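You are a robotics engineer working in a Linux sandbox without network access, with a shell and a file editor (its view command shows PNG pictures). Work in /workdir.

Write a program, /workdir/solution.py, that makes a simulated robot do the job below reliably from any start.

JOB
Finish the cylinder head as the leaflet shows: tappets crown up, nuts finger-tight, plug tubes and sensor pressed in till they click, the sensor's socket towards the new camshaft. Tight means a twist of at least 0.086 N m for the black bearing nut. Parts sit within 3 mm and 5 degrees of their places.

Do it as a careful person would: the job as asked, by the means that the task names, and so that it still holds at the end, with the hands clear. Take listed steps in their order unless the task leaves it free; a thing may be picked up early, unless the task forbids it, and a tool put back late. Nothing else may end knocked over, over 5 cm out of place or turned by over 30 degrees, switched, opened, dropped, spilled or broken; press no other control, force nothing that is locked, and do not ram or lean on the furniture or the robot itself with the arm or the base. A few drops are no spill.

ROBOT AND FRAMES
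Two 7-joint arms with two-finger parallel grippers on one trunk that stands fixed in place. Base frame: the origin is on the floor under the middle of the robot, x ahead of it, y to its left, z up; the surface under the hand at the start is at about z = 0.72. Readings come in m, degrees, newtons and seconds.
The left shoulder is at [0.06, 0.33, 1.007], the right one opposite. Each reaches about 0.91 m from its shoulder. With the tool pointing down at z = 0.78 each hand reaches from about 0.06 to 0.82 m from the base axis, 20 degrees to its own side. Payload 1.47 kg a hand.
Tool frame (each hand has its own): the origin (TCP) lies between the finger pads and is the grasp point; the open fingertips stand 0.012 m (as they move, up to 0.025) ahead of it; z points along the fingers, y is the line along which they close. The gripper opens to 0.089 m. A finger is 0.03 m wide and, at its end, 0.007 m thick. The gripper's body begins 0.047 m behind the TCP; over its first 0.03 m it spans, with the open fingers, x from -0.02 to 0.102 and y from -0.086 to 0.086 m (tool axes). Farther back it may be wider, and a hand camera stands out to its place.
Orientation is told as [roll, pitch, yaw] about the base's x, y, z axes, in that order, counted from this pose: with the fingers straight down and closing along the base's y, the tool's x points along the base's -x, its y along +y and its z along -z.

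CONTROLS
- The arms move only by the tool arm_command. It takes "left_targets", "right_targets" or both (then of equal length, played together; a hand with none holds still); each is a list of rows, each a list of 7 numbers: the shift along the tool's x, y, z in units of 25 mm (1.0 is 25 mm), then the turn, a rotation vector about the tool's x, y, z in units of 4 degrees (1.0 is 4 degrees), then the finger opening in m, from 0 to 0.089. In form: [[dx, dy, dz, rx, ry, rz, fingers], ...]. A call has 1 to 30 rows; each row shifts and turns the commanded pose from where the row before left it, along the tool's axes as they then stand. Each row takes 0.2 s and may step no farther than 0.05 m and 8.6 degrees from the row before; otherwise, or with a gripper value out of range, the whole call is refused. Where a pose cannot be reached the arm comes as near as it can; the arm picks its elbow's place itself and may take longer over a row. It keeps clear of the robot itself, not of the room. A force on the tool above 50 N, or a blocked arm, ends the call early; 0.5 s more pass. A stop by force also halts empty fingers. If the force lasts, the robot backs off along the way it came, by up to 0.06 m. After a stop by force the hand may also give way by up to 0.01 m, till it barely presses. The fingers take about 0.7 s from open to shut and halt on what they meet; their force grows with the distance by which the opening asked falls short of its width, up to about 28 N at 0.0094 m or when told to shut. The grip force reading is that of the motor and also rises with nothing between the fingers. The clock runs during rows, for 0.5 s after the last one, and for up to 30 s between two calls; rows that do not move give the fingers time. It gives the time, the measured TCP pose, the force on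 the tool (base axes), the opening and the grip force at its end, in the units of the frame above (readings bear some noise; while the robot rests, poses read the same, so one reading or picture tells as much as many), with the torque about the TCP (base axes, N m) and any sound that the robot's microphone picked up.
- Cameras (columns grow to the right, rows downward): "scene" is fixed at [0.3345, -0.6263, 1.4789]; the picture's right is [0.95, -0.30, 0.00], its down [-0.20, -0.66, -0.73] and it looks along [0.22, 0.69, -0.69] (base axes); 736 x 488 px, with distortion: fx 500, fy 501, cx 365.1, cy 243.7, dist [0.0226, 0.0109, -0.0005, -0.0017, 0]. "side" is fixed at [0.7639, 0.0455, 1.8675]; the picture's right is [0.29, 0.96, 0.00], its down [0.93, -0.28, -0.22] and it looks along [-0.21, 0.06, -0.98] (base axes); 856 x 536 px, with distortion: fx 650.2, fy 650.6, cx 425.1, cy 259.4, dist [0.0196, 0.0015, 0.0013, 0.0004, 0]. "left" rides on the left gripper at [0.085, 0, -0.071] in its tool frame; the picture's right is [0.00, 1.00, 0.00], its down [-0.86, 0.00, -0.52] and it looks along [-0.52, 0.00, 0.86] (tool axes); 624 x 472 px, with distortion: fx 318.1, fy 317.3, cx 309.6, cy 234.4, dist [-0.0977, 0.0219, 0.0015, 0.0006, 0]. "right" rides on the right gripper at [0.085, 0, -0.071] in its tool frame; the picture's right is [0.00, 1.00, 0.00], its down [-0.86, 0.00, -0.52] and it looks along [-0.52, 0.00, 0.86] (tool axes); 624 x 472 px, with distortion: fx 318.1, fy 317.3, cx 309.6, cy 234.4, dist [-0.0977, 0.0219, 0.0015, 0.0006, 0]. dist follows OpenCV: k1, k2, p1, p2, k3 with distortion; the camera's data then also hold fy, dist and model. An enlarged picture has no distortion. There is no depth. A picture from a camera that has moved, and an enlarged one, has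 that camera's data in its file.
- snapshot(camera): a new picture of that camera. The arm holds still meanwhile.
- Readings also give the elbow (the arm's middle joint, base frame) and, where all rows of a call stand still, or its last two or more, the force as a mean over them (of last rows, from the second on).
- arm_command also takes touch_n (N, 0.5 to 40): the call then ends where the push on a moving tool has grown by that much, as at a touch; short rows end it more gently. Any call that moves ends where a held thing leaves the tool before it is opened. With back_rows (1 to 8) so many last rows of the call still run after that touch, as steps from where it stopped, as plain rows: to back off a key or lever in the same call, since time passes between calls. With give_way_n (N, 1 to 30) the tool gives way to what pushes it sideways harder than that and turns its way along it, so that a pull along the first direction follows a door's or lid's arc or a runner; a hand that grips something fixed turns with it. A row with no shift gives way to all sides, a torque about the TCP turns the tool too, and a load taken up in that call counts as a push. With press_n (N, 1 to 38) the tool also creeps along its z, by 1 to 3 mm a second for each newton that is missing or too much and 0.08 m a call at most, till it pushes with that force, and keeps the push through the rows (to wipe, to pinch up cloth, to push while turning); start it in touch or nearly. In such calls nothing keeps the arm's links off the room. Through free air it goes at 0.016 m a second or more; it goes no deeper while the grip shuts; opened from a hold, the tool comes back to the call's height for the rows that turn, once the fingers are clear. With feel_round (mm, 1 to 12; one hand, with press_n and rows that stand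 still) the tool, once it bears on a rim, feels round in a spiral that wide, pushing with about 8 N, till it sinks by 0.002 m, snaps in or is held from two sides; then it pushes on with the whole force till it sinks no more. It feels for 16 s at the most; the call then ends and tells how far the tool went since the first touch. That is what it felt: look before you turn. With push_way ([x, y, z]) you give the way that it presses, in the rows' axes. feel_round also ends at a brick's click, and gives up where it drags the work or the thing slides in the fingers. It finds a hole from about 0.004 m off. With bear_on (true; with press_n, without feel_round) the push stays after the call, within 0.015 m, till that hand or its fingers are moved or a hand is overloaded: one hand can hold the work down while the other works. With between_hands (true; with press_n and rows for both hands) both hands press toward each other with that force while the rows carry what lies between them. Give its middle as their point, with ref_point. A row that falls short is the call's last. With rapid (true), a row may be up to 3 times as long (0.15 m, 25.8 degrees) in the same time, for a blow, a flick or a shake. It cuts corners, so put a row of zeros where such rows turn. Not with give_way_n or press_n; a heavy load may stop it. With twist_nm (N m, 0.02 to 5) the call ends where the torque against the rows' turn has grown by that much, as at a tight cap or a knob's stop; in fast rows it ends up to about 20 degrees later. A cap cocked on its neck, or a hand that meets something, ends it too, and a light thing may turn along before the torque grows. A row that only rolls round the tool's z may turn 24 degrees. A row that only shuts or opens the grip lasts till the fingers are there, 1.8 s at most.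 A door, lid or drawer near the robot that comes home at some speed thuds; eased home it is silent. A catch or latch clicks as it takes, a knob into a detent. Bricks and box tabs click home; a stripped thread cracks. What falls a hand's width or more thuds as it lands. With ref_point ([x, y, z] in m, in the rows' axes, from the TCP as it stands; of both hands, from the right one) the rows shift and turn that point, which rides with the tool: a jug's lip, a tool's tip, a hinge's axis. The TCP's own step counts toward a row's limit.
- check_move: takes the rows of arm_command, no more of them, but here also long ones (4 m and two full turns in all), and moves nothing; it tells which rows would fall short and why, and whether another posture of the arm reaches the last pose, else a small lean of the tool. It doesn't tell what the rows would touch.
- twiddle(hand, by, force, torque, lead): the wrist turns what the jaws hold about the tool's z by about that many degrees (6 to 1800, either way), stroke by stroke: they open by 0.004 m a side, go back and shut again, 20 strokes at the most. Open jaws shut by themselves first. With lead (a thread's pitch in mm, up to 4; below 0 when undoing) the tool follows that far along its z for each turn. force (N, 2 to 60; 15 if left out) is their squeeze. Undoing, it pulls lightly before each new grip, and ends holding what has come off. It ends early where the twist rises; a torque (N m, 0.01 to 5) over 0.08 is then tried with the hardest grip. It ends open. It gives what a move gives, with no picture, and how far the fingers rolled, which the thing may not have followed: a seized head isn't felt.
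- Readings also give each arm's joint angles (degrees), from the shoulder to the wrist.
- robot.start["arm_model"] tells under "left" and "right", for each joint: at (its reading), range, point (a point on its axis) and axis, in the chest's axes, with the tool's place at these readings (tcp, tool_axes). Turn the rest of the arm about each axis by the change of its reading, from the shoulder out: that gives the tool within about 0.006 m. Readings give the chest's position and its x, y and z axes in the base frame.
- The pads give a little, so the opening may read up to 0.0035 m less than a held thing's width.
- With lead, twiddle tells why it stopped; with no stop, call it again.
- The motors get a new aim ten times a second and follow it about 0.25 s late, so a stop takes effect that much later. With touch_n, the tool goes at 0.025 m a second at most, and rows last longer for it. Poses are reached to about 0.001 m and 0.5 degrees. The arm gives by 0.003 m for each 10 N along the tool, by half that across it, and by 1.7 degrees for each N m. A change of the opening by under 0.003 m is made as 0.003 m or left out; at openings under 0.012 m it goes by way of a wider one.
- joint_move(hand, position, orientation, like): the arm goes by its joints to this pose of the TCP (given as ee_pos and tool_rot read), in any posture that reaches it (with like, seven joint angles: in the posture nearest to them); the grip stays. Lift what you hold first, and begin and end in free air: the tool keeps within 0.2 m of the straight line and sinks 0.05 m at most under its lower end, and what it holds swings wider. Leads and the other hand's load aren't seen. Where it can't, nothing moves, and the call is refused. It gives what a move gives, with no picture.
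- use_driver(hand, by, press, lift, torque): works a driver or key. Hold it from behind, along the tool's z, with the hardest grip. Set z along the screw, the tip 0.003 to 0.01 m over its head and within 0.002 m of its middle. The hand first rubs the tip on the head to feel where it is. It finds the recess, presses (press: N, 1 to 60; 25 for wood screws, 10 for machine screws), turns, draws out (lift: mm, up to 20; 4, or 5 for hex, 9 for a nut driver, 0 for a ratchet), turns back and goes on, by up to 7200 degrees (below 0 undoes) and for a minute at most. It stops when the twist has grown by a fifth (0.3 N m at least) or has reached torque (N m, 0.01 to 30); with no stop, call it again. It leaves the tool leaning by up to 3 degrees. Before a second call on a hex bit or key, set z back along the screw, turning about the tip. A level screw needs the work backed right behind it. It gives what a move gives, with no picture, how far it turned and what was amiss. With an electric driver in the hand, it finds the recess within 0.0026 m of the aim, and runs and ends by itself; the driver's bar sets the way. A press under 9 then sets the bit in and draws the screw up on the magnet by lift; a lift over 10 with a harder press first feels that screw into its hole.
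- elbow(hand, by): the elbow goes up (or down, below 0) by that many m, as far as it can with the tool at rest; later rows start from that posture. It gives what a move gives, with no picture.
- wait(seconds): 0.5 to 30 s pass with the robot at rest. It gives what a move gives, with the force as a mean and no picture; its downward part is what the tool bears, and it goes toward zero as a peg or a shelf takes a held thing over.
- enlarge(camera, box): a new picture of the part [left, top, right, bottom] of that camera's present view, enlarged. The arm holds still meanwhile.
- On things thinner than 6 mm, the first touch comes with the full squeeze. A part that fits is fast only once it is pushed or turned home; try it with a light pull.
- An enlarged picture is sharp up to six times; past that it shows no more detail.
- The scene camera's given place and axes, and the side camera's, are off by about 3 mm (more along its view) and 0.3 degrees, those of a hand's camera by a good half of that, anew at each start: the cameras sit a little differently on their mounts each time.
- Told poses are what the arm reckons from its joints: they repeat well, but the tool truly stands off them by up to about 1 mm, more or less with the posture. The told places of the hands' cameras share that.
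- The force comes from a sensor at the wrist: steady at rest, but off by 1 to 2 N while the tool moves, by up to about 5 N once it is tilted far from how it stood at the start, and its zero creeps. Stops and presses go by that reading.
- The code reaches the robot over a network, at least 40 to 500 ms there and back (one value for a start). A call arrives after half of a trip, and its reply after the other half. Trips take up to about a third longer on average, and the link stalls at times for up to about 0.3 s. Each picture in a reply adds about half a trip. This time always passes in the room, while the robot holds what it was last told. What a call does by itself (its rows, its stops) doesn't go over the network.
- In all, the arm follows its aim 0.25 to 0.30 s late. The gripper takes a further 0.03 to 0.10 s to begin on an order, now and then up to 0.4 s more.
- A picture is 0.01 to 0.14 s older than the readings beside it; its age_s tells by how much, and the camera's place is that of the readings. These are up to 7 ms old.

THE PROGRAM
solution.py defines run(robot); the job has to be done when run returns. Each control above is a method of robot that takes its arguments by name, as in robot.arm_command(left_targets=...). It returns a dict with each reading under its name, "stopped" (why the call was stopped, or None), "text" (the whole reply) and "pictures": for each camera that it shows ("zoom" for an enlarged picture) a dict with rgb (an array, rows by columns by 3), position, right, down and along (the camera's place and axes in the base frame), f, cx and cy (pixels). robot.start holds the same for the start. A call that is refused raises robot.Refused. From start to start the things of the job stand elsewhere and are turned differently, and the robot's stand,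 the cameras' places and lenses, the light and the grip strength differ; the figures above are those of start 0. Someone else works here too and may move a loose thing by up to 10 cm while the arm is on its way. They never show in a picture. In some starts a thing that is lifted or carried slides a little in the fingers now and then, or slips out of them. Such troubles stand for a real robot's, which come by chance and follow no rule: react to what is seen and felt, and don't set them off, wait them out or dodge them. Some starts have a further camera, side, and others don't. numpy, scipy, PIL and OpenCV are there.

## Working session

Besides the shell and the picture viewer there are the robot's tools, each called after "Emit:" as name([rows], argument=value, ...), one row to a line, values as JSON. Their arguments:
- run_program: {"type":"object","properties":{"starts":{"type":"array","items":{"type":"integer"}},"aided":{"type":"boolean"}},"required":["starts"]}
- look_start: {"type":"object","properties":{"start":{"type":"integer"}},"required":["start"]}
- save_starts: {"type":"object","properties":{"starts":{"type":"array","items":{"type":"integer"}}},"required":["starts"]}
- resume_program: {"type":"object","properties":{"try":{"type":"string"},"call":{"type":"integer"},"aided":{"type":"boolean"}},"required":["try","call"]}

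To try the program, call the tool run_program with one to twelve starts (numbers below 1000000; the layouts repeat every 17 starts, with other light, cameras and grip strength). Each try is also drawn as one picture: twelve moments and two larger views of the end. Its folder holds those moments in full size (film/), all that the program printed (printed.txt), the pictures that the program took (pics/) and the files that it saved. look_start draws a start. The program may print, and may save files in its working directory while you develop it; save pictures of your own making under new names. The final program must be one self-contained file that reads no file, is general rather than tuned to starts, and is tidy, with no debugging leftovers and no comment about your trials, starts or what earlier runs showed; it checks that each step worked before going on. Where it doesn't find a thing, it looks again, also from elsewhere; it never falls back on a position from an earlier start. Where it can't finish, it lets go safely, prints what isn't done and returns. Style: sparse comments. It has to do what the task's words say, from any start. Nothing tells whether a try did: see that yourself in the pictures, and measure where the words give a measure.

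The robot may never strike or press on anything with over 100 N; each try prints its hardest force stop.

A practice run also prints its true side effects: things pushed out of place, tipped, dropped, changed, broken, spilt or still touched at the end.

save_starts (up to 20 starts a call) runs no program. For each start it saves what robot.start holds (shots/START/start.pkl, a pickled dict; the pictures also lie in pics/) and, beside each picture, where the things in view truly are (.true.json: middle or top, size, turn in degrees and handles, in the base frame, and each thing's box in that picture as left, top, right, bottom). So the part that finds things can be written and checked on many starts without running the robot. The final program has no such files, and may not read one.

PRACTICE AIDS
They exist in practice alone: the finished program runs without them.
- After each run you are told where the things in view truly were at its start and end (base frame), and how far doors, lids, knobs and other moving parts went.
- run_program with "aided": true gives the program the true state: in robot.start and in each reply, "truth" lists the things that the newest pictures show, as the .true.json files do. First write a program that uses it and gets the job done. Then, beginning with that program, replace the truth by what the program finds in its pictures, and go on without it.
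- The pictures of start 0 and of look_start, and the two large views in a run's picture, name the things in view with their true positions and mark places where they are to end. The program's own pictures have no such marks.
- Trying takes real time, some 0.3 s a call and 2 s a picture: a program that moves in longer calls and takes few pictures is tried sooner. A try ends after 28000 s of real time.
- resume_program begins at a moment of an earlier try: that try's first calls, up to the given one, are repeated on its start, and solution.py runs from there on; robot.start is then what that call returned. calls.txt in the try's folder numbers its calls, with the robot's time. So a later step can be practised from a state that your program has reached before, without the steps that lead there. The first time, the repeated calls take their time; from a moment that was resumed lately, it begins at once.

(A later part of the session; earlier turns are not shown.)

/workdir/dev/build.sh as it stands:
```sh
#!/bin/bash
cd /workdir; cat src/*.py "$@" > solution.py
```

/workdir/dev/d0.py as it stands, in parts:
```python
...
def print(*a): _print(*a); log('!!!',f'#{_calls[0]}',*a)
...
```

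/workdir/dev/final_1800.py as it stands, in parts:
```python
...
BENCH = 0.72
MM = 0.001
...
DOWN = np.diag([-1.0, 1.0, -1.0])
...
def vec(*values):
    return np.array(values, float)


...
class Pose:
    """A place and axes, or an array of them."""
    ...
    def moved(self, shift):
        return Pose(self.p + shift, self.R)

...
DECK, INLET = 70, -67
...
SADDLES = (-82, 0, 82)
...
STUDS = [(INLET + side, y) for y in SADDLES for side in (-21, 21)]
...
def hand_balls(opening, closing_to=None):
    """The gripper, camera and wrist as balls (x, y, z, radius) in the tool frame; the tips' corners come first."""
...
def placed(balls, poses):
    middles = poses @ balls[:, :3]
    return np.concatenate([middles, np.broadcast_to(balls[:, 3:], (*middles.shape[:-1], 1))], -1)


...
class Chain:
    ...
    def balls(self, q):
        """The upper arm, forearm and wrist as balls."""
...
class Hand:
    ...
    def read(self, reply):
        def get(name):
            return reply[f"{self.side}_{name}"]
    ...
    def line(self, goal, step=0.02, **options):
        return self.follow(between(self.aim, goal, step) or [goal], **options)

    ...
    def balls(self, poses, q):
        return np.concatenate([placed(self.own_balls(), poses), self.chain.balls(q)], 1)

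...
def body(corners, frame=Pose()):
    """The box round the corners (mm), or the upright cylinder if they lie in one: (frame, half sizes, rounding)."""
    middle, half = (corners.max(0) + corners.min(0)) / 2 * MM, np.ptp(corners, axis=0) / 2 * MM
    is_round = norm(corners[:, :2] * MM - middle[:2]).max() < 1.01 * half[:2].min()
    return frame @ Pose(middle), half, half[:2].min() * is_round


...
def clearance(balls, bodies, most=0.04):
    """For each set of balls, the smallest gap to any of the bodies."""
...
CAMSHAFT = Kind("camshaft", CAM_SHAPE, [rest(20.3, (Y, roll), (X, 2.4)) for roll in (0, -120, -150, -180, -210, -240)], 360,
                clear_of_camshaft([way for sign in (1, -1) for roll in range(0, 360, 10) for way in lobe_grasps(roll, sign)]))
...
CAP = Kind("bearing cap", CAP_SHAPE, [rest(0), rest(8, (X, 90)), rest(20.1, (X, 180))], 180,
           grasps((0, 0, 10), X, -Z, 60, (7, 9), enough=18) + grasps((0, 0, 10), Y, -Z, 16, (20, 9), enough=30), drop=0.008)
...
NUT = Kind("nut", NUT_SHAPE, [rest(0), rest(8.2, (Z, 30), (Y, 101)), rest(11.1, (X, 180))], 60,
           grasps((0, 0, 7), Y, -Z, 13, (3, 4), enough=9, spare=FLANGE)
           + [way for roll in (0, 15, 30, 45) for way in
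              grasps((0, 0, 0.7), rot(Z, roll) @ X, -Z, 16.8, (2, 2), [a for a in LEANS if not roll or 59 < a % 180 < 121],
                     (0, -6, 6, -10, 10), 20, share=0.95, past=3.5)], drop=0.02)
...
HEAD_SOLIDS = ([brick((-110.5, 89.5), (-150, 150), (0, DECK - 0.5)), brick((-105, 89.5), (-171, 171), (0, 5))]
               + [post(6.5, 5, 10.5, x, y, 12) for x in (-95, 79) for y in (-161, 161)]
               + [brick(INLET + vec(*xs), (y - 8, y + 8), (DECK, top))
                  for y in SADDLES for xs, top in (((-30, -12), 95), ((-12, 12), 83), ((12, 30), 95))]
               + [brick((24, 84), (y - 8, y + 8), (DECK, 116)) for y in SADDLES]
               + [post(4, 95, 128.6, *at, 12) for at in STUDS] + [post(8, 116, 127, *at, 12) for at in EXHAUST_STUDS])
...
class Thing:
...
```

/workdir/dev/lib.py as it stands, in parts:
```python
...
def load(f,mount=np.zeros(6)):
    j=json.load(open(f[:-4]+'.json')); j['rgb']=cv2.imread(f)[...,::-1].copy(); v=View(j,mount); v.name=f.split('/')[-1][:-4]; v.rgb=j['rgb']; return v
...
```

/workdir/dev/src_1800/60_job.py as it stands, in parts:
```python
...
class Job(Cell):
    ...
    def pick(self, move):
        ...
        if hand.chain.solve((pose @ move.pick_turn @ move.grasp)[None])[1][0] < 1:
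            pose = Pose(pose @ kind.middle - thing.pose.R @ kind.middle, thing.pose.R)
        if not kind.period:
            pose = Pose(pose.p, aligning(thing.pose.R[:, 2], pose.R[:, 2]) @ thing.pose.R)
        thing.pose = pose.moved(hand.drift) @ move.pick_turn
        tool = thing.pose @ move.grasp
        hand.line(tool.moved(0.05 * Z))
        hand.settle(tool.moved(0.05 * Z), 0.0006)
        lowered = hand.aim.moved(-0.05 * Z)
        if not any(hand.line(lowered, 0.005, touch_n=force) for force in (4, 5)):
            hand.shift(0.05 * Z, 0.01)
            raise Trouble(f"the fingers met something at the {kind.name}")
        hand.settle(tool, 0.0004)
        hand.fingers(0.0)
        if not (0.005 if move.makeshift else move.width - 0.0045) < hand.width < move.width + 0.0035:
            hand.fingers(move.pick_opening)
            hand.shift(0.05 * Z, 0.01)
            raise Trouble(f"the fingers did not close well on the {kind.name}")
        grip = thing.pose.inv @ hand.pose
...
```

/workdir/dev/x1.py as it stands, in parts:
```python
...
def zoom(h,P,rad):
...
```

Emit:
resume_program(try="045_start117", call=656)

```text
start 117: the program ran to its end; ended at 1809 s after 6 calls; force stops 1, the hardest at 50 N; side effects: none; picture: runs/046_start117/film.png
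truly, at the start (base frame, m): bucket tappet middle [0.399, 0.366, 0.732], turned -170.0 degrees; bucket tappet middle [0.694, -0.046, 0.732], turned 43.0 degrees; bucket tappet middle [0.795, 0.103, 0.732], turned 36.0 degrees; bucket tappet middle [0.637, 0.078, 0.732], turned -169.0 degrees; bucket tappet middle [0.349, 0.166, 0.732], turned -150.0 degrees; bucket tappet middle [0.622, 0.208, 0.732], turned 5.0 degrees; inlet camshaft middle [0.327, -0.089, 0.75], turned -90.0 degrees; bearing cap middle [0.672, -0.144, 0.73], turned -159.0 degrees; bearing cap middle [0.682, -0.281, 0.73], turned -180.0 degrees; bearing cap middle [0.428, -0.466, 0.73], turned -95.0 degrees; black bearing nut middle [0.32, -0.279, 0.725], turned 165.0 degrees; black bearing nut middle [0.389, -0.063, 0.725], turned 50.0 degrees; plug tube middle [0.294, 0.157, 0.733], turned 83.0 degrees; black bearing nut middle [0.316, -0.458, 0.725], turned -123.0 degrees; black bearing nut middle [0.538, -0.303, 0.725], turned 76.0 degrees; plug tube middle [0.48, 0.195, 0.733], turned 63.0 degrees
truly, at the end (base frame, m): bucket tappet middle [0.448, -0.043, 0.788], turned -176.0 degrees; bucket tappet middle [0.448, -0.207, 0.788], turned 97.0 degrees; bucket tappet middle [0.448, 0.003, 0.788], turned -14.0 degrees; bucket tappet middle [0.448, -0.161, 0.788], turned -67.0 degrees; bucket tappet middle [0.448, -0.125, 0.788], turned -31.0 degrees; bucket tappet middle [0.448, -0.08, 0.788], turned 23.0 degrees; inlet camshaft middle [0.448, -0.089, 0.815], turned -90.0 degrees; bearing cap middle [0.448, -0.183, 0.826], turned -90.0 degrees; bearing cap middle [0.448, -0.019, 0.826], turned -90.0 degrees; bearing cap middle [0.448, -0.102, 0.826], turned 90.0 degrees; black bearing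 nut middle [0.427, -0.102, 0.841], turned -44.0 degrees; black bearing nut middle [0.389, -0.063, 0.725], turned 50.0 degrees; plug tube middle [0.294, 0.157, 0.733], turned 83.0 degrees; black bearing nut middle [0.427, -0.02, 0.841], turned 75.0 degrees; black bearing nut middle [0.427, -0.184, 0.841], turned -105.0 degrees; plug tube middle [0.48, 0.195, 0.733], turned 63.0 degrees
t: 1797.1 | left_ee_pos: [0.3811, -0.0657, 0.753] | left_tool_rot: [0.1, 0.2, 20.2] | left_ft_force: [-0.8, 1.1, 0.7] | left_moment: [-0.15, -0.08, 0.02] | left_gripper_width: 0.0201 | left_gripper_force: 0.1 | left_joint angles: [51.9, 27.3, -1.0, 119.3, 1.1, 33.6, -109.7] | left_elbow: [0.1719, 0.1879, 1.243] | right_ee_pos: [0.2713, -0.5593, 1.1302] | right_tool_rot: [0.1, 0.1, -179.9] | right_ft_force: [0.1, -0.5, 0.2] | right_moment: [
left [0.3811, -0.0657, 0.753] [0.1, 0.2, 20.2] F [-0.8, 1.1, 0.7] M [-0.15, -0.08, 0.02] 0.0201 stopped in row 1 (left hand): the force on the tool changed by as much as was asked; the commanded pose now lies on the row's line, as far along as the tool got
left [0.3815, -0.0659, 0.7734] [0.1, 0.2, 20.2] F [-0.2, 0.9, 0.6] M [-0.12, -0.04, 0.03] 0.0201 None
left [0.3815, -0.0659, 0.7731] [0.1, 0.2, 20.2] F [0.0, 0.8, 0.6] M [-0.11, -0.02, 0.04] 0.0201 None
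left [0.3805, -0.0662, 0.7476] [0.1, 0.1, 20.1] F [-1.2, 1.0, 0.6] M [-0.1, -0.07, -0.02] 0.0201 stopped in row 19 (left hand): the force on the tool changed by as much as was asked; the commanded pose now lies on the row's line, as far along as the tool got
left [0.3808, -0.0661, 0.7476] [0.1, 0.0, 19.8] F [-2.4, -0.3, 0.6] M [-0.03, -0.11, -0.12] 0.0201 None
left [0.3818, -0.0657, 0.8078] [0.1, 0.2, 20.2] F [-0.1, 0.6, 0.8] M [-0.08, -0.02, 0.03] 0.0201 None
```

```bash
cd /workdir && cp dev/final_1800.py solution.py; grep -l "50 N\|above 50\|force on the tool" runs/04[01]_start*/trace.txt 2>/dev/null | head -3; grep -o "stopped[^|;]*" runs/041_start94/texts.txt | sed 's/row [0-9]*/row N/' | sort | uniq -c | cut -c1-200; n=$(grep -n -i "limit\|exceed\|above" runs/041_start94/trace.txt | head -1 | cut -d: -f1); echo $n; head -2 runs/041_start94/trace.txt | cut -c1-200
```

```text
runs/040_start88/trace.txt
runs/040_start89/trace.txt
runs/040_start90/trace.txt
      1 stopped in row N (right hand): it sank and bears again, or is held from two sides
     12 stopped: the twist at the wrist rose to the torque asked for
846
#1 joint r   p[269.2, -560.1, 1130.4] r[-0.1, 0.0, 179.8] F[-0.2, -0.1, -0.1] M[0.01, -0.03, 0.0] w88.8 e-0   
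#2 joint l   p[329.7, 359.9, 1130.3] r[0.1, 0.1, -179.8] F[0.1, -0.3, -0.1] M[0.03, 0.02, 0.0] w88.8 e-0   
```

```bash
cd /workdir && sed -n 836,849p runs/041_start94/trace.txt | cut -c1-260; echo; grep -h -i "limit\|exceed\|above" runs/03[3-9]_start*/trace.txt runs/04[01]_start*/trace.txt | cut -c1-240 | head; echo; grep -h "touch_n.: 27\|touch_n=27\|t27" runs/041_start9[678]/trace.txt | cut -c1-200 | head -12
```

```text
#971 arm_c l 1  p[562.0, -35.0, 847.3] r[-0.2, -0.8, -165.1] F[0.8, 0.3, -0.6] M[-0.09, 0.1, -0.03] w26.5 e3   
#972 arm_c l 1  p[560.9, -34.6, 848.0] r[-0.2, -0.8, -165.1] F[0.7, 0.4, -0.5] M[-0.09, 0.09, -0.03] w26.5 e3   
#973 arm_c l 13 {'touch_n': 12} p[561.6, -35.6, 832.1] r[-0.1, -0.7, -165.1] F[1.5, -0.3, 0.2] M[-0.15, 0.01, -0.03] w26.0 e3   the force on the tool changed by as much as was asked
#974 arm_c l 12 {'touch_n': 15} p[561.3, -35.0, 827.1] r[-0.1, -0.8, -165.1] F[1.5, -0.5, -5.8] M[-0.14, 0.02, -0.04] w26.0 e3 snap  the force on the tool changed by as much as was asked
#975 arm_c l 1  p[561.5, -35.0, 827.3] r[-0.1, -0.7, -165.2] F[1.0, 0.6, -0.1] M[-0.12, 0.12, -0.03] w37.3 e3   
#976 arm_c l 8 {'give_way_n': 4} p[561.6, -35.0, 851.4] r[-0.4, -1.0, -165.2] F[0.5, 0.4, -0.2] M[-0.09, 0.06, -0.03] w37.3 e3   
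#977 arm_c l 5  p[560.9, -35.5, 886.4] r[-0.5, -1.1, -165.2] F[0.4, 0.8, -0.7] M[-0.15, 0.05, -0.03] w37.3 e3   
#978 arm_c l 1  p[561.1, -35.6, 886.9] r[-0.5, -1.0, -165.2] F[0.7, 0.7, -0.3] M[-0.13, 0.08, -0.03] w12.0 e3   
#979 arm_c l 2 {'touch_n': 8} p[565.0, -34.1, 876.5] r[0.2, -0.4, -165.2] F[0.5, 0.6, 0.0] M[-0.11, 0.05, -0.03] w12.0 e3   
#980 arm_c l 1  p[564.9, -34.3, 876.9] r[0.2, 0.3, -165.2] F[0.2, 0.7, -0.1] M[-0.13, 0.02, -0.03] w12.0 e3   
#981 arm_c l 30 {'touch_n': 27} p[566.6, -34.7, 865.5] r[-0.2, 0.2, -165.1] F[0.1, 1.3, 1.4] M[-0.09, 0.07, -0.03] w11.5 e3   the force on the tool passed its limit at 50 N (the readings are from 
#982 arm_c l 8 {'give_way_n': 4} p[566.3, -35.1, 889.5] r[0.0, 0.3, -165.1] F[0.8, 0.5, -0.2] M[-0.1, 0.1, -0.03] w11.5 e3   
#983 arm_c l 2  p[566.3, -34.9, 905.0] r[0.0, 0.3, -165.1] F[0.7, 0.4, -0.4] M[-0.09, 0.09, -0.03] w11.5 e3   
#984 arm_c l 1  p[566.3, -34.9, 905.1] r[0.0, 0.3, -165.1] F[0.5, 0.4, -0.4] M[-0.08, 0.06, -0.03] w69.7 e3   

#780 arm_c r 2  p[434.5, 97.8, 862.0] r[-0.3, 58.8, 168.7] F[-0.6, 1.2, 1.3] M[-0.04, 0.09, -0.03] w58.8 e1   the force on the tool passed its limit at 50 N (the readings are from 
#981 arm_c l 30 {'touch_n': 27} p[566.6, -34.7, 865.5] r[-0.2, 0.2, -165.1] F[0.1, 1.3, 1.4] M[-0.09, 0.07, -0.03] w11.5 e3   the force on the tool passed its limit at 50 N (the readings are from 

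#389 arm_c r 30 {'touch_n': 27} p[564.3, -81.8, 831.1] r[0.2, -0.1, 180.0] F[-0.9, -0.9, 1.6] M[0.06, -0.02, 0.03] w12.0 e2 snap  the force on the tool changed by as much as was asked
#874 arm_c l 30 {'touch_n': 27} p[565.2, -35.2, 865.2] r[-0.1, -0.1, 179.9] F[-0.5, 2.3, 0.9] M[-0.15, -0.03, 0.01] w11.5 e6   the force on the tool changed by as much as was asked
#970 arm_c l 30 {'touch_n': 27} p[565.8, 48.3, 864.9] r[-0.3, 0.1, -164.8] F[0.2, 1.5, 0.2] M[-0.09, -0.07, 0.02] w11.2 e3   the force on the tool changed by as much as was asked
#1037 arm_c l 30 {'touch_n': 27} p[565.3, 129.3, 865.1] r[-0.3, -0.1, -179.8] F[0.1, 1.2, 0.4] M[-0.12, 0.0, 0.02] w11.5 e1 snap  the force on the tool changed by as much as was asked
#394 arm_c r 30 {'touch_n': 27} p[515.6, -32.3, 831.7] r[0.1, 0.1, 179.9] F[-0.5, -0.3, 1.2] M[-0.06, 0.0, -0.01] w12.1 e1 snap  the force on the tool changed by as much as was asked
#1061 arm_c l 30 {'touch_n': 27} p[515.7, 14.2, 865.0] r[-0.2, -0.3, -179.8] F[1.4, 0.8, 2.0] M[0.01, 0.21, -0.01] w11.6 e4   the force on the tool changed by as much as was asked
#1150 arm_c l 30 {'touch_n': 27} p[515.7, 97.0, 865.0] r[-0.2, 0.1, -179.9] F[0.9, 0.7, 2.3] M[0.01, 0.22, -0.01] w12.1 e5   the force on the tool changed by as much as was asked
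#1239 arm_c l 30 {'touch_n': 27} p[515.0, 179.4, 864.9] r[0.1, -0.2, 164.7] F[0.3, 1.3, 2.3] M[-0.11, 0.15, 0.0] w12.1 e3   the force on the tool changed by as much as was asked
#364 arm_c r 30 {'touch_n': 27} p[515.3, -131.5, 831.5] r[0.1, 0.2, -179.5] F[-1.1, -0.3, 1.6] M[-0.02, -0.04, 0.0] w12.0 e2 snap  the force on the tool changed by as much as was asked
#838 arm_c l 30 {'touch_n': 27} p[515.0, -86.4, 865.5] r[-0.3, -0.3, 179.7] F[0.4, 0.7, 0.9] M[0.04, 0.15, 0.01] w6.1 e3   the force on the tool changed by as much as was asked
#905 arm_c l 30 {'touch_n': 27} p[515.1, -3.5, 865.6] r[-0.1, 0.0, 179.5] F[0.6, 0.4, 1.0] M[0.06, 0.13, 0.0] w11.5 e7   the force on the tool changed by as much as was asked
#965 arm_c l 30 {'touch_n': 27} p[515.8, 79.6, 865.7] r[-0.5, -0.2, -179.8] F[0.9, 1.6, 3.1] M[0.11, 0.17, 0.0] w10.7 e7   the force on the tool changed by as much as was asked
```

```bash
cd /workdir && cat > dev/a.py <<'E'
import glob,re,json,os,numpy as np
for run,(nx,ny) in (('045_start117',(.515,-.232)),('045_start114',(.515,-.032))):
    d='/workdir/runs/'+run
    fs=sorted(glob.glob(d+'/pics/*zoom.png'),key=lambda f:int(re.match(r'\d+',os.path.basename(f))[0]))
    calls=[l.split() for l in open(d+'/calls.txt')]
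    en=[int(c[0]) for c in calls if c[3]=='enlarge']
    P=np.array([nx-.007,ny,.792])
    for k,f in enumerate(fs):
        j=json.load(open(f[:-4]+'.json')); g=lambda k:np.array(j[k]); v=P-g('position'); z=v@g('along')
        if z<=0: continue
        u,w=j['cx']+j['f']*(v@g('right'))/z, j['cy']+j['f']*(v@g('down'))/z
        if abs(u-312)<60 and abs(w-236)<60 and z<0.25 and j['f']>600:
            c=en[k]; print(run,os.path.basename(f),c,[(int(calls[i][0]),round(float(calls[i][1])-float(calls[i-1][1]),1)) for i in range(c-14,c)])
E
python3 dev/a.py; cat > solution.py <<'E'
def run(robot):
    s = robot.start
    print(s["stopped"], s.get("heard"), s["left_ee_pos"], s["right_ee_pos"], s["right_gripper_width"])
E
```

```text
045_start117 343_zoom.png 303 [(290, 0.8), (291, 2.9), (292, 2.1), (293, 1.1), (294, 2.2), (295, 0.9), (296, 1.0), (297, 1.1), (298, 0.8), (299, 5.2), (300, 2.3), (301, 1.6), (302, 1.4), (303, 0.2)]
045_start114 389_zoom.png 345 [(332, 1.0), (333, 2.1), (334, 3.2), (335, 2.4), (336, 1.2), (337, 2.4), (338, 1.0), (339, 1.3), (340, 1.3), (341, 5.7), (342, 2.4), (343, 1.8), (344, 1.4), (345, 0.3)]
```

Emit:
resume_program(try="045_start117", call=299)

```text
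start 117: the program ran to its end; ended at 573 s after 0 calls; force stops 0; side effects: ch sensor is still touched; picture: runs/047_start117/film.png
truly, at the start (base frame, m): bucket tappet middle [0.399, 0.366, 0.732], turned -170.0 degrees; bucket tappet middle [0.694, -0.046, 0.732], turned 43.0 degrees; bucket tappet middle [0.795, 0.103, 0.732], turned 36.0 degrees; bucket tappet middle [0.637, 0.078, 0.732], turned -169.0 degrees; bucket tappet middle [0.349, 0.166, 0.732], turned -150.0 degrees; bucket tappet middle [0.622, 0.208, 0.732], turned 5.0 degrees; inlet camshaft middle [0.327, -0.089, 0.75], turned -90.0 degrees; bearing cap middle [0.672, -0.144, 0.73], turned -159.0 degrees; bearing cap middle [0.682, -0.281, 0.73], turned -180.0 degrees; bearing cap middle [0.428, -0.466, 0.73], turned -95.0 degrees; black bearing nut middle [0.32, -0.279, 0.725], turned 165.0 degrees; black bearing nut middle [0.389, -0.063, 0.725], turned 50.0 degrees; plug tube middle [0.294, 0.157, 0.733], turned 83.0 degrees; black bearing nut middle [0.316, -0.458, 0.725], turned -123.0 degrees; black bearing nut middle [0.538, -0.303, 0.725], turned 76.0 degrees; plug tube middle [0.48, 0.195, 0.733], turned 63.0 degrees
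truly, at the end (base frame, m): bucket tappet middle [0.448, -0.043, 0.788], turned -176.0 degrees; bucket tappet middle [0.448, -0.207, 0.788], turned 97.0 degrees; bucket tappet middle [0.448, 0.003, 0.788], turned -14.0 degrees; bucket tappet middle [0.448, -0.161, 0.788], turned -67.0 degrees; bucket tappet middle [0.448, -0.125, 0.788], turned -31.0 degrees; bucket tappet middle [0.448, -0.08, 0.788], turned 23.0 degrees; inlet camshaft middle [0.327, -0.089, 0.75], turned -90.0 degrees; bearing cap middle [0.672, -0.144, 0.73], turned -159.0 degrees; bearing cap middle [0.682, -0.281, 0.73], turned -180.0 degrees; bearing cap middle [0.428, -0.466, 0.73], turned -95.0 degrees; black bearing nut middle [0.32, -0.279, 0.725], turned 165.0 degrees; black bearing nut middle [0.389, -0.063, 0.725], turned 50.0 degrees; plug tube middle [0.294, 0.157, 0.733], turned 83.0 degrees; black bearing nut middle [0.316, -0.458, 0.725], turned -123.0 degrees; black bearing nut middle [0.538, -0.303, 0.725], turned 76.0 degrees; plug tube middle [0.48, 0.195, 0.733], turned 63.0 degrees
stopped in row 23 (right hand): the force on the tool changed by as much as was asked; the commanded pose now lies on the row's line, as far along as the tool got snap [0.3301, 0.3605, 1.1303] [0.5154, -0.2318, 0.8313] 0.0121
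```

Emit:
resume_program(try="045_start117", call=655)

```text
start 117: the program ran to its end; ended at 1796 s after 0 calls; force stops 1, the hardest at 50 N; side effects: none; picture: runs/048_start117/film.png
truly, at the start (base frame, m): bucket tappet middle [0.399, 0.366, 0.732], turned -170.0 degrees; bucket tappet middle [0.694, -0.046, 0.732], turned 43.0 degrees; bucket tappet middle [0.795, 0.103, 0.732], turned 36.0 degrees; bucket tappet middle [0.637, 0.078, 0.732], turned -169.0 degrees; bucket tappet middle [0.349, 0.166, 0.732], turned -150.0 degrees; bucket tappet middle [0.622, 0.208, 0.732], turned 5.0 degrees; inlet camshaft middle [0.327, -0.089, 0.75], turned -90.0 degrees; bearing cap middle [0.672, -0.144, 0.73], turned -159.0 degrees; bearing cap middle [0.682, -0.281, 0.73], turned -180.0 degrees; bearing cap middle [0.428, -0.466, 0.73], turned -95.0 degrees; black bearing nut middle [0.32, -0.279, 0.725], turned 165.0 degrees; black bearing nut middle [0.389, -0.063, 0.725], turned 50.0 degrees; plug tube middle [0.294, 0.157, 0.733], turned 83.0 degrees; black bearing nut middle [0.316, -0.458, 0.725], turned -123.0 degrees; black bearing nut middle [0.538, -0.303, 0.725], turned 76.0 degrees; plug tube middle [0.48, 0.195, 0.733], turned 63.0 degrees
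truly, at the end (base frame, m): bucket tappet middle [0.448, -0.043, 0.788], turned -176.0 degrees; bucket tappet middle [0.448, -0.207, 0.788], turned 97.0 degrees; bucket tappet middle [0.448, 0.003, 0.788], turned -14.0 degrees; bucket tappet middle [0.448, -0.161, 0.788], turned -67.0 degrees; bucket tappet middle [0.448, -0.125, 0.788], turned -31.0 degrees; bucket tappet middle [0.448, -0.08, 0.788], turned 23.0 degrees; inlet camshaft middle [0.448, -0.089, 0.815], turned -90.0 degrees; bearing cap middle [0.448, -0.183, 0.826], turned -90.0 degrees; bearing cap middle [0.448, -0.019, 0.826], turned -90.0 degrees; bearing cap middle [0.448, -0.102, 0.826], turned 90.0 degrees; black bearing nut middle [0.427, -0.102, 0.841], turned -44.0 degrees; black bearing nut middle [0.389, -0.063, 0.725], turned 50.0 degrees; plug tube middle [0.294, 0.157, 0.733], turned 83.0 degrees; black bearing nut middle [0.427, -0.02, 0.841], turned 75.0 degrees; black bearing nut middle [0.427, -0.184, 0.841], turned -105.0 degrees; plug tube middle [0.48, 0.195, 0.733], turned 63.0 degrees
stopped in row 10 (left hand): the force on the tool passed its limit at 50 N (the readings are from after the stop); the commanded pose is now the measured one None [0.3817, -0.0656, 0.7541] [0.2714, -0.5593, 1.1302] 0.0704
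```

```bash
cd /workdir && cp dev/final_1800.py solution.py; cat > dev/a.py <<'E'
import glob
exec(open('/workdir/dev/final_1800.py').read())
head=Pose([.515,-.102,BENCH])
R=Rotation.from_euler('xyz',[0.1,0.2,20.2],degrees=True).as_matrix()@DOWN
bodies=[('head%d'%i,body(c,head)) for i,c in enumerate(HEAD_SOLIDS)]
for kind,spots,h in ((CAMSHAFT,[(INLET,0)],95.3),(CAP,[(INLET,y) for y in SADDLES],96),(NUT,STUDS,116)):
    for at in spots: bodies+=[(kind.name+str(at),b) for b in Thing(kind,head@Pose(vec(*at,h)*MM)).bodies()]
for z in (.753,.7476):
    own=hand_balls(.0201); balls=placed(own,Pose([.3811,-.0657,z],R)[None])[0]
    res=sorted((round(float(clearance(balls[None,i:i+1],[b],0.05)[0])*1000,1),n,(own[i]*1000).round().tolist(),((balls[i,:3]-head.p)*1000).round().tolist()) for n,b in bodies for i in range(len(own)))
    print(z); [print('  ',r) for r in res[:7]]
E
python3 dev/a.py
```

```text
0.753
   (-2.0, 'head0', [-4.0, -42.0, -36.0, 7.0], [-115.0, -2.0, 69.0])
   (-1.2, 'bearing cap(-67, 0)', [0.0, -26.0, -80.0, 29.0], [-125.0, 12.0, 113.0])
   (-1.0, 'camshaft(-67, 0)', [-51.0, 0.0, -87.0, 6.0], [-86.0, 54.0, 120.0])
   (-0.3, 'head9', [-13.0, -40.0, -56.0, 11.0], [-108.0, 3.0, 89.0])
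   (0.7, 'head0', [-4.0, -54.0, -45.0, 8.0], [-111.0, -13.0, 78.0])
   (0.8, 'nut(-88, 0)', [0.0, -26.0, -80.0, 29.0], [-125.0, 12.0, 113.0])
   (1.2, 'nut(-88, 0)', [0.0, -26.0, -80.0, 29.0], [-125.0, 12.0, 113.0])
0.7476
   (-4.6, 'head0', [-4.0, -54.0, -45.0, 8.0], [-111.0, -13.0, 73.0])
   (-2.0, 'camshaft(-67, 0)', [-51.0, 0.0, -87.0, 6.0], [-86.0, 54.0, 114.0])
   (-2.0, 'head0', [-4.0, -42.0, -36.0, 7.0], [-115.0, -2.0, 64.0])
   (-1.2, 'bearing cap(-67, 0)', [0.0, -26.0, -80.0, 29.0], [-125.0, 12.0, 108.0])
   (-0.3, 'head9', [-13.0, -40.0, -56.0, 11.0], [-108.0, 3.0, 83.0])
   (0.5, 'nut(-88, 0)', [0.0, -20.0, -110.0, 34.0], [-127.0, 17.0, 138.0])
   (1.0, 'head0', [4.0, -54.0, -45.0, 8.0], [-119.0, -16.0, 73.0])
```

```bash
cd /workdir && python3 - <<'E'
p='src/60_job.py'; s=open(p).read()
old="""        lowered = hand.aim.moved(-0.05 * Z)
        if not any(hand.line(lowered, 0.005, touch_n=force) for force in (4, 5)):
"""
new="""        lowered, cramped = hand.aim.moved(-0.05 * Z), move.begin.rooms[move.k] < 0.002
        if not (hand.line(lowered, 0.0012 if cramped else 0.005, touch_n=4) or hand.line(lowered, 0.0012, touch_n=8)):
"""
assert s.count(old)==1; open(p,'w').write(s.replace(old,new))
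E
grep -n "Move(\|\.k = \|\.begin = " src/*.py | cut -c1-170; dev/build.sh && diff dev/final_1800.py solution.py; python3 -c "import ast;ast.parse(open('/workdir/solution.py').read())" && cp solution.py dev/final_2115.py
```

```text
src/50_planning.py:84:        self.thing, self.place, self.begin, self.end, self.k = thing, place, begin, end, costs.argmin()
src/50_planning.py:160:                move = Move(thing, end, self.choice(hand, thing, begin), self.choice(hand, thing, end))
src/50_planning.py:225:        moves = [(cost, Move(thing, *move)) for cost, *move in self.makeshift or ()]
1604,1605c1604,1605
<         lowered = hand.aim.moved(-0.05 * Z)
<         if not any(hand.line(lowered, 0.005, touch_n=force) for force in (4, 5)):
---
>         lowered, cramped = hand.aim.moved(-0.05 * Z), move.begin.rooms[move.k] < 0.002
>         if not (hand.line(lowered, 0.0012 if cramped else 0.005, touch_n=4) or hand.line(lowered, 0.0012, touch_n=8)):
```

Emit:
run_program(starts=[134,131,120,129,133])

```text
start 134: the program ran to its end; ended at 3277 s after 1222 calls; force stops 0; side effects: none; picture: runs/049_start134/film.png
truly, at the start (base frame, m): bucket tappet middle [0.399, 0.366, 0.732], turned -170.0 degrees; bucket tappet middle [0.694, -0.046, 0.732], turned 43.0 degrees; bucket tappet middle [0.795, 0.103, 0.732], turned 36.0 degrees; bucket tappet middle [0.637, 0.078, 0.732], turned -169.0 degrees; bucket tappet middle [0.349, 0.166, 0.732], turned -150.0 degrees; bucket tappet middle [0.622, 0.208, 0.732], turned 5.0 degrees; inlet camshaft middle [0.327, -0.089, 0.75], turned -90.0 degrees; bearing cap middle [0.672, -0.144, 0.73], turned -159.0 degrees; bearing cap middle [0.682, -0.281, 0.73], turned -180.0 degrees; bearing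 cap middle [0.428, -0.466, 0.73], turned -95.0 degrees; black bearing nut middle [0.32, -0.279, 0.725], turned 165.0 degrees; black bearing nut middle [0.389, -0.063, 0.725], turned 50.0 degrees; plug tube middle [0.294, 0.157, 0.733], turned 83.0 degrees; black bearing nut middle [0.316, -0.458, 0.725], turned -123.0 degrees; black bearing nut middle [0.538, -0.303, 0.725], turned 76.0 degrees; plug tube middle [0.48, 0.195, 0.733], turned 63.0 degrees
truly, at the end (base frame, m): bucket tappet middle [0.448, -0.079, 0.788], turned 149.0 degrees; bucket tappet middle [0.448, -0.043, 0.788], turned -168.0 degrees; bucket tappet middle [0.448, 0.003, 0.788], turned -12.0 degrees; bucket tappet middle [0.448, -0.161, 0.788], turned -62.0 degrees; bucket tappet middle [0.448, -0.207, 0.788], turned -25.0 degrees; bucket tappet middle [0.448, -0.125, 0.788], turned 68.0 degrees; inlet camshaft middle [0.448, -0.089, 0.815], turned -90.0 degrees; bearing cap middle [0.448, -0.183, 0.826], turned -90.0 degrees; bearing cap middle [0.448, -0.019, 0.826], turned -90.0 degrees; bearing cap middle [0.448, -0.102, 0.826], turned 90.0 degrees; black bearing nut middle [0.427, -0.102, 0.841], turned -45.0 degrees; black bearing nut middle [0.427, -0.02, 0.841], turned -164.0 degrees; plug tube middle [0.515, -0.02, 0.808], turned 74.0 degrees; black bearing nut middle [0.469, -0.102, 0.841], turned 14.0 degrees; black bearing nut middle [0.469, -0.02, 0.841], turned -105.0 degrees; plug tube middle [0.515, -0.102, 0.808], turned 95.0 degrees
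Trying again: a tappet slipped out of the fingers.
Trying again: a tappet slipped out of the fingers.
Trying again: a tappet slipped out of the fingers.
Trying again: a tappet slipped out of the fingers.
Trying again: a nut slipped out of the fingers.
Trying again: the fingers met something at the nut.
Trying again: a nut slipped out of the fingers.
Trying again: a nut slipped out of the fingers.
Trying again: a plug tube slipped out of the fingers.
Trying again: the plug tube is not where it was.

start 131: the program ran to its end; ended at 2756 s after 1117 calls; force stops 0; side effects: none; picture: runs/049_start131/film.png
truly, at the start (base frame, m): bucket tappet middle [0.705, 0.201, 0.732], turned 161.0 degrees; bucket tappet middle [0.626, 0.479, 0.732], turned 59.0 degrees; bucket tappet middle [0.759, 0.26, 0.732], turned -180.0 degrees; bucket tappet middle [0.621, 0.392, 0.732], turned 35.0 degrees; bucket tappet middle [0.674, 0.14, 0.732], turned -117.0 degrees; bucket tappet middle [0.303, 0.355, 0.732], turned -10.0 degrees; inlet camshaft middle [0.327, 0.111, 0.75], turned -90.0 degrees; bearing cap middle [0.608, -0.125, 0.73], turned 63.0 degrees; bearing cap middle [0.392, -0.104, 0.73], turned -61.0 degrees; bearing cap middle [0.699, 0.041, 0.73], turned 45.0 degrees; black bearing nut middle [0.586, -0.285, 0.725], turned 62.0 degrees; black bearing nut middle [0.381, 0.163, 0.725], turned 174.0 degrees; plug tube middle [0.544, 0.375, 0.733], turned 105.0 degrees; black bearing nut middle [0.385, -0.348, 0.725], turned 5.0 degrees; black bearing nut middle [0.381, -0.186, 0.725], turned 141.0 degrees; plug tube middle [0.485, 0.473, 0.733], turned 104.0 degrees
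truly, at the end (base frame, m): bucket tappet middle [0.448, 0.039, 0.788], turned -11.0 degrees; bucket tappet middle [0.448, 0.157, 0.788], turned 50.0 degrees; bucket tappet middle [0.448, 0.121, 0.788], turned -165.0 degrees; bucket tappet middle [0.448, 0.075, 0.788], turned -145.0 degrees; bucket tappet middle [0.448, -0.007, 0.788], turned -61.0 degrees; bucket tappet middle [0.448, 0.203, 0.788], turned 53.0 degrees; inlet camshaft middle [0.448, 0.111, 0.815], turned -90.0 degrees; bearing cap middle [0.448, 0.017, 0.826], turned 90.0 degrees; bearing cap middle [0.448, 0.098, 0.826], turned -90.0 degrees; bearing cap middle [0.448, 0.18, 0.826], turned -90.0 degrees; black bearing nut middle [0.469, 0.098, 0.841], turned -106.0 degrees; black bearing nut middle [0.469, 0.18, 0.841], turned 77.0 degrees; plug tube middle [0.515, 0.098, 0.808], turned 178.0 degrees; black bearing nut middle [0.427, 0.18, 0.841], turned 136.0 degrees; black bearing nut middle [0.427, 0.016, 0.841], turned -44.0 degrees; plug tube middle [0.515, 0.18, 0.808], turned 29.0 degrees
Trying again: the fingers met something at the nut.

start 120: the program ran to its end; ended at 2849 s after 1108 calls; force stops 0; side effects: none; picture: runs/049_start120/film.png
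truly, at the start (base frame, m): bucket tappet middle [0.472, 0.303, 0.732], turned 179.0 degrees; bucket tappet middle [0.87, 0.173, 0.732], turned -38.0 degrees; bucket tappet middle [0.519, 0.382, 0.732], turned -73.0 degrees; bucket tappet middle [0.553, 0.325, 0.732], turned 58.0 degrees; bucket tappet middle [0.458, 0.393, 0.732], turned 1.0 degrees; bucket tappet middle [0.789, 0.137, 0.732], turned 25.0 degrees; inlet camshaft middle [0.477, 0.111, 0.75], turned -90.0 degrees; bearing cap middle [0.763, -0.237, 0.73], turned 36.0 degrees; bearing cap middle [0.594, -0.405, 0.73], turned -124.0 degrees; bearing cap middle [0.75, -0.104, 0.73], turned 84.0 degrees; black bearing nut middle [0.543, -0.133, 0.725], turned -119.0 degrees; black bearing nut middle [0.471, -0.266, 0.725], turned -106.0 degrees; plug tube middle [0.807, 0.302, 0.733], turned -103.0 degrees; black bearing nut middle [0.509, -0.273, 0.725], turned 47.0 degrees; black bearing nut middle [0.639, -0.315, 0.725], turned 21.0 degrees; plug tube middle [0.659, 0.414, 0.733], turned -70.0 degrees
truly, at the end (base frame, m): bucket tappet middle [0.598, 0.039, 0.788], turned -122.0 degrees; bucket tappet middle [0.598, 0.157, 0.788], turned 143.0 degrees; bucket tappet middle [0.598, 0.075, 0.788], turned 105.0 degrees; bucket tappet middle [0.598, -0.007, 0.788], turned -121.0 degrees; bucket tappet middle [0.598, 0.12, 0.788], turned -2.0 degrees; bucket tappet middle [0.598, 0.203, 0.788], turned 15.0 degrees; inlet camshaft middle [0.598, 0.11, 0.815], turned -90.0 degrees; bearing cap middle [0.598, 0.098, 0.826], turned 90.0 degrees; bearing cap middle [0.598, 0.016, 0.826], turned -90.0 degrees; bearing cap middle [0.598, 0.18, 0.826], turned 90.0 degrees; black bearing nut middle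 [0.619, 0.016, 0.841], turned 15.0 degrees; black bearing nut middle [0.619, 0.098, 0.841], turned -46.0 degrees; plug tube middle [0.665, 0.016, 0.808], turned -121.0 degrees; black bearing nut middle [0.577, 0.18, 0.841], turned 137.0 degrees; black bearing nut middle [0.619, 0.18, 0.841], turned 14.0 degrees; plug tube middle [0.665, 0.098, 0.808], turned 135.0 degrees

start 129: the program ran to its end; ended at 2746 s after 1007 calls; force stops 0; side effects: none; picture: runs/049_start129/film.png
truly, at the start (base frame, m): bucket tappet middle [0.566, 0.397, 0.732], turned 75.0 degrees; bucket tappet middle [0.877, 0.171, 0.732], turned -43.0 degrees; bucket tappet middle [0.493, 0.346, 0.732], turned -151.0 degrees; bucket tappet middle [0.541, 0.513, 0.732], turned 160.0 degrees; bucket tappet middle [0.803, 0.119, 0.732], turned 52.0 degrees; bucket tappet middle [0.573, 0.286, 0.732], turned -87.0 degrees; inlet camshaft middle [0.427, 0.061, 0.75], turned -90.0 degrees; bearing cap middle [0.488, -0.13, 0.73], turned 164.0 degrees; bearing cap middle [0.478, -0.425, 0.73], turned 94.0 degrees; bearing cap middle [0.442, -0.14, 0.73], turned 167.0 degrees; black bearing nut middle [0.402, -0.253, 0.725], turned -53.0 degrees; black bearing nut middle [0.692, -0.178, 0.725], turned -75.0 degrees; plug tube middle [0.367, 0.223, 0.733], turned 96.0 degrees; black bearing nut middle [0.563, -0.293, 0.725], turned 152.0 degrees; black bearing nut middle [0.389, -0.189, 0.725], turned 51.0 degrees; plug tube middle [0.649, 0.366, 0.733], turned 49.0 degrees
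truly, at the end (base frame, m): bucket tappet middle [0.548, 0.025, 0.788], turned -117.0 degrees; bucket tappet middle [0.548, 0.153, 0.788], turned -101.0 degrees; bucket tappet middle [0.548, -0.057, 0.788], turned -30.0 degrees; bucket tappet middle [0.548, 0.071, 0.788], turned 146.0 degrees; bucket tappet middle [0.548, 0.107, 0.788], turned -34.0 degrees; bucket tappet middle [0.548, -0.011, 0.788], turned -91.0 degrees; inlet camshaft middle [0.548, 0.061, 0.815], turned -90.0 degrees; bearing cap middle [0.548, 0.129, 0.826], turned 90.0 degrees; bearing cap middle [0.548, 0.048, 0.826], turned -90.0 degrees; bearing cap middle [0.548, -0.034, 0.826], turned -90.0 degrees; black bearing nut middle [0.527, 0.048, 0.841], turned 137.0 degrees; black bearing nut middle [0.569, -0.034, 0.841], turned -46.0 degrees; plug tube middle [0.615, 0.048, 0.808], turned 134.0 degrees; black bearing nut middle [0.569, 0.048, 0.841], turned -47.0 degrees; black bearing nut middle [0.527, -0.034, 0.841], turned -104.0 degrees; plug tube middle [0.615, -0.034, 0.808], turned -91.0 degrees
Trying again: the fingers did not close well on the tappet.

start 133: the program ran to its end; ended at 3308 s after 1150 calls; force stops 0; side effects: none; picture: runs/049_start133/film.png
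truly, at the start (base frame, m): bucket tappet middle [0.666, 0.118, 0.732], turned -134.0 degrees; bucket tappet middle [0.515, 0.359, 0.732], turned 18.0 degrees; bucket tappet middle [0.731, 0.1, 0.732], turned 99.0 degrees; bucket tappet middle [0.403, 0.352, 0.732], turned 169.0 degrees; bucket tappet middle [0.404, 0.288, 0.732], turned 74.0 degrees; bucket tappet middle [0.317, 0.342, 0.732], turned -21.0 degrees; inlet camshaft middle [0.327, 0.061, 0.75], turned -90.0 degrees; bearing cap middle [0.61, -0.349, 0.73], turned -84.0 degrees; bearing cap middle [0.635, 0.005, 0.73], turned -20.0 degrees; bearing cap middle [0.402, -0.231, 0.73], turned -9.0 degrees; black bearing nut middle [0.326, -0.299, 0.725], turned -127.0 degrees; black bearing nut middle [0.537, -0.167, 0.725], turned -96.0 degrees; plug tube middle [0.563, 0.292, 0.733], turned -13.0 degrees; black bearing nut middle [0.382, 0.004, 0.725], turned -89.0 degrees; black bearing nut middle [0.625, -0.16, 0.725], turned 170.0 degrees; plug tube middle [0.492, 0.445, 0.733], turned -153.0 degrees
truly, at the end (base frame, m): bucket tappet middle [0.448, -0.011, 0.788], turned 23.0 degrees; bucket tappet middle [0.448, 0.071, 0.788], turned -172.0 degrees; bucket tappet middle [0.448, 0.025, 0.788], turned 121.0 degrees; bucket tappet middle [0.448, 0.107, 0.788], turned -28.0 degrees; bucket tappet middle [0.448, -0.057, 0.788], turned 133.0 degrees; bucket tappet middle [0.448, 0.153, 0.788], turned 177.0 degrees; inlet camshaft middle [0.448, 0.06, 0.815], turned -90.0 degrees; bearing cap middle [0.448, 0.048, 0.826], turned -90.0 degrees; bearing cap middle [0.448, 0.13, 0.826], turned -90.0 degrees; bearing cap middle [0.448, -0.033, 0.826], turned 90.0 degrees; black bearing nut middle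 [0.326, -0.299, 0.725], turned -127.0 degrees; black bearing nut middle [0.427, -0.034, 0.841], turned 77.0 degrees; plug tube middle [0.563, 0.292, 0.733], turned -13.0 degrees; black bearing nut middle [0.382, 0.004, 0.725], turned -89.0 degrees; black bearing nut middle [0.469, -0.034, 0.841], turned 14.0 degrees; plug tube middle [0.492, 0.445, 0.733], turned -153.0 degrees
Trying again: the fingers did not close well on the tappet.
Trying again: the nut is not where it was.
Trying again: the fingers did not close well on the nut.
Trying again: the fingers met something at the nut.
Trying again: the fingers did not close well on the nut.
Trying again: the fingers did not close well on the nut.
Trying again: the nut is not where it was.
Trying again: the fingers did not close well on the nut.
Trying again: the fingers did not close well on the nut.
Trying again: the fingers met something at the nut.
Trying again: the fingers did not close well on the nut.
Trying again: the fingers met something at the nut.
Trying again: the nut is not where it was.
Trying again: the fingers did not close well on the nut.
Trying again: the nut is not where it was.
Trying again: the fingers did not close well on the nut.
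Trying again: the nut is not where it was.
Trying again: the nut is not where it was.
Trying again: the fingers did not close well on the nut.
Trying again: the nut is not where it was.
Trying again: the fingers met something at the nut.
Stopped: a nut could not be fitted. Not done: 4 x nut, 3 x plug tube
```

```bash
cd /workdir; rm -f /tmp/m.png; python3 - <<'E'
import glob,re,json,os,cv2,numpy as np
d='/workdir/runs/049_start133'
fs=sorted(glob.glob(d+'/pics/*zoom.png'),key=lambda f:int(re.match(r'\d+',os.path.basename(f))[0]))
calls=[l.split() for l in open(d+'/calls.txt')]
en=[int(c[0]) for c in calls if c[3]=='enlarge']; tw=[int(c[0]) for c in calls if c[3]=='twiddle']
print(tw,len(fs),len(en))
k0=next(i for i,c in enumerate(en) if c>tw[-1])
ims=[]
for k in range(k0,min(k0+24,len(fs))):
    f=fs[k]; j=json.load(open(f[:-4]+'.json')); g=lambda n:np.array(j[n])
    ray=g('along')+(312-j['cx'])/j['f']*g('right')+(236-j['cy'])/j['f']*g('down'); P=g('position')+ray*(0.725-g('position')[2])/ray[2]
    a=cv2.resize(cv2.imread(f),(310,234),interpolation=cv2.INTER_AREA); cv2.putText(a,f'{en[k]} {P[0]:.3f},{P[1]:.3f}',(3,16),0,.5,(0,255,255),1); ims.append(a)
while len(ims)%6: ims.append(ims[0]*0)
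cv2.imwrite('/tmp/m.png',np.vstack([np.hstack(ims[i:i+6]) for i in range(0,len(ims),6)]))
E
```

```text
[543, 545, 546, 586, 590, 592, 593] 239 239
```

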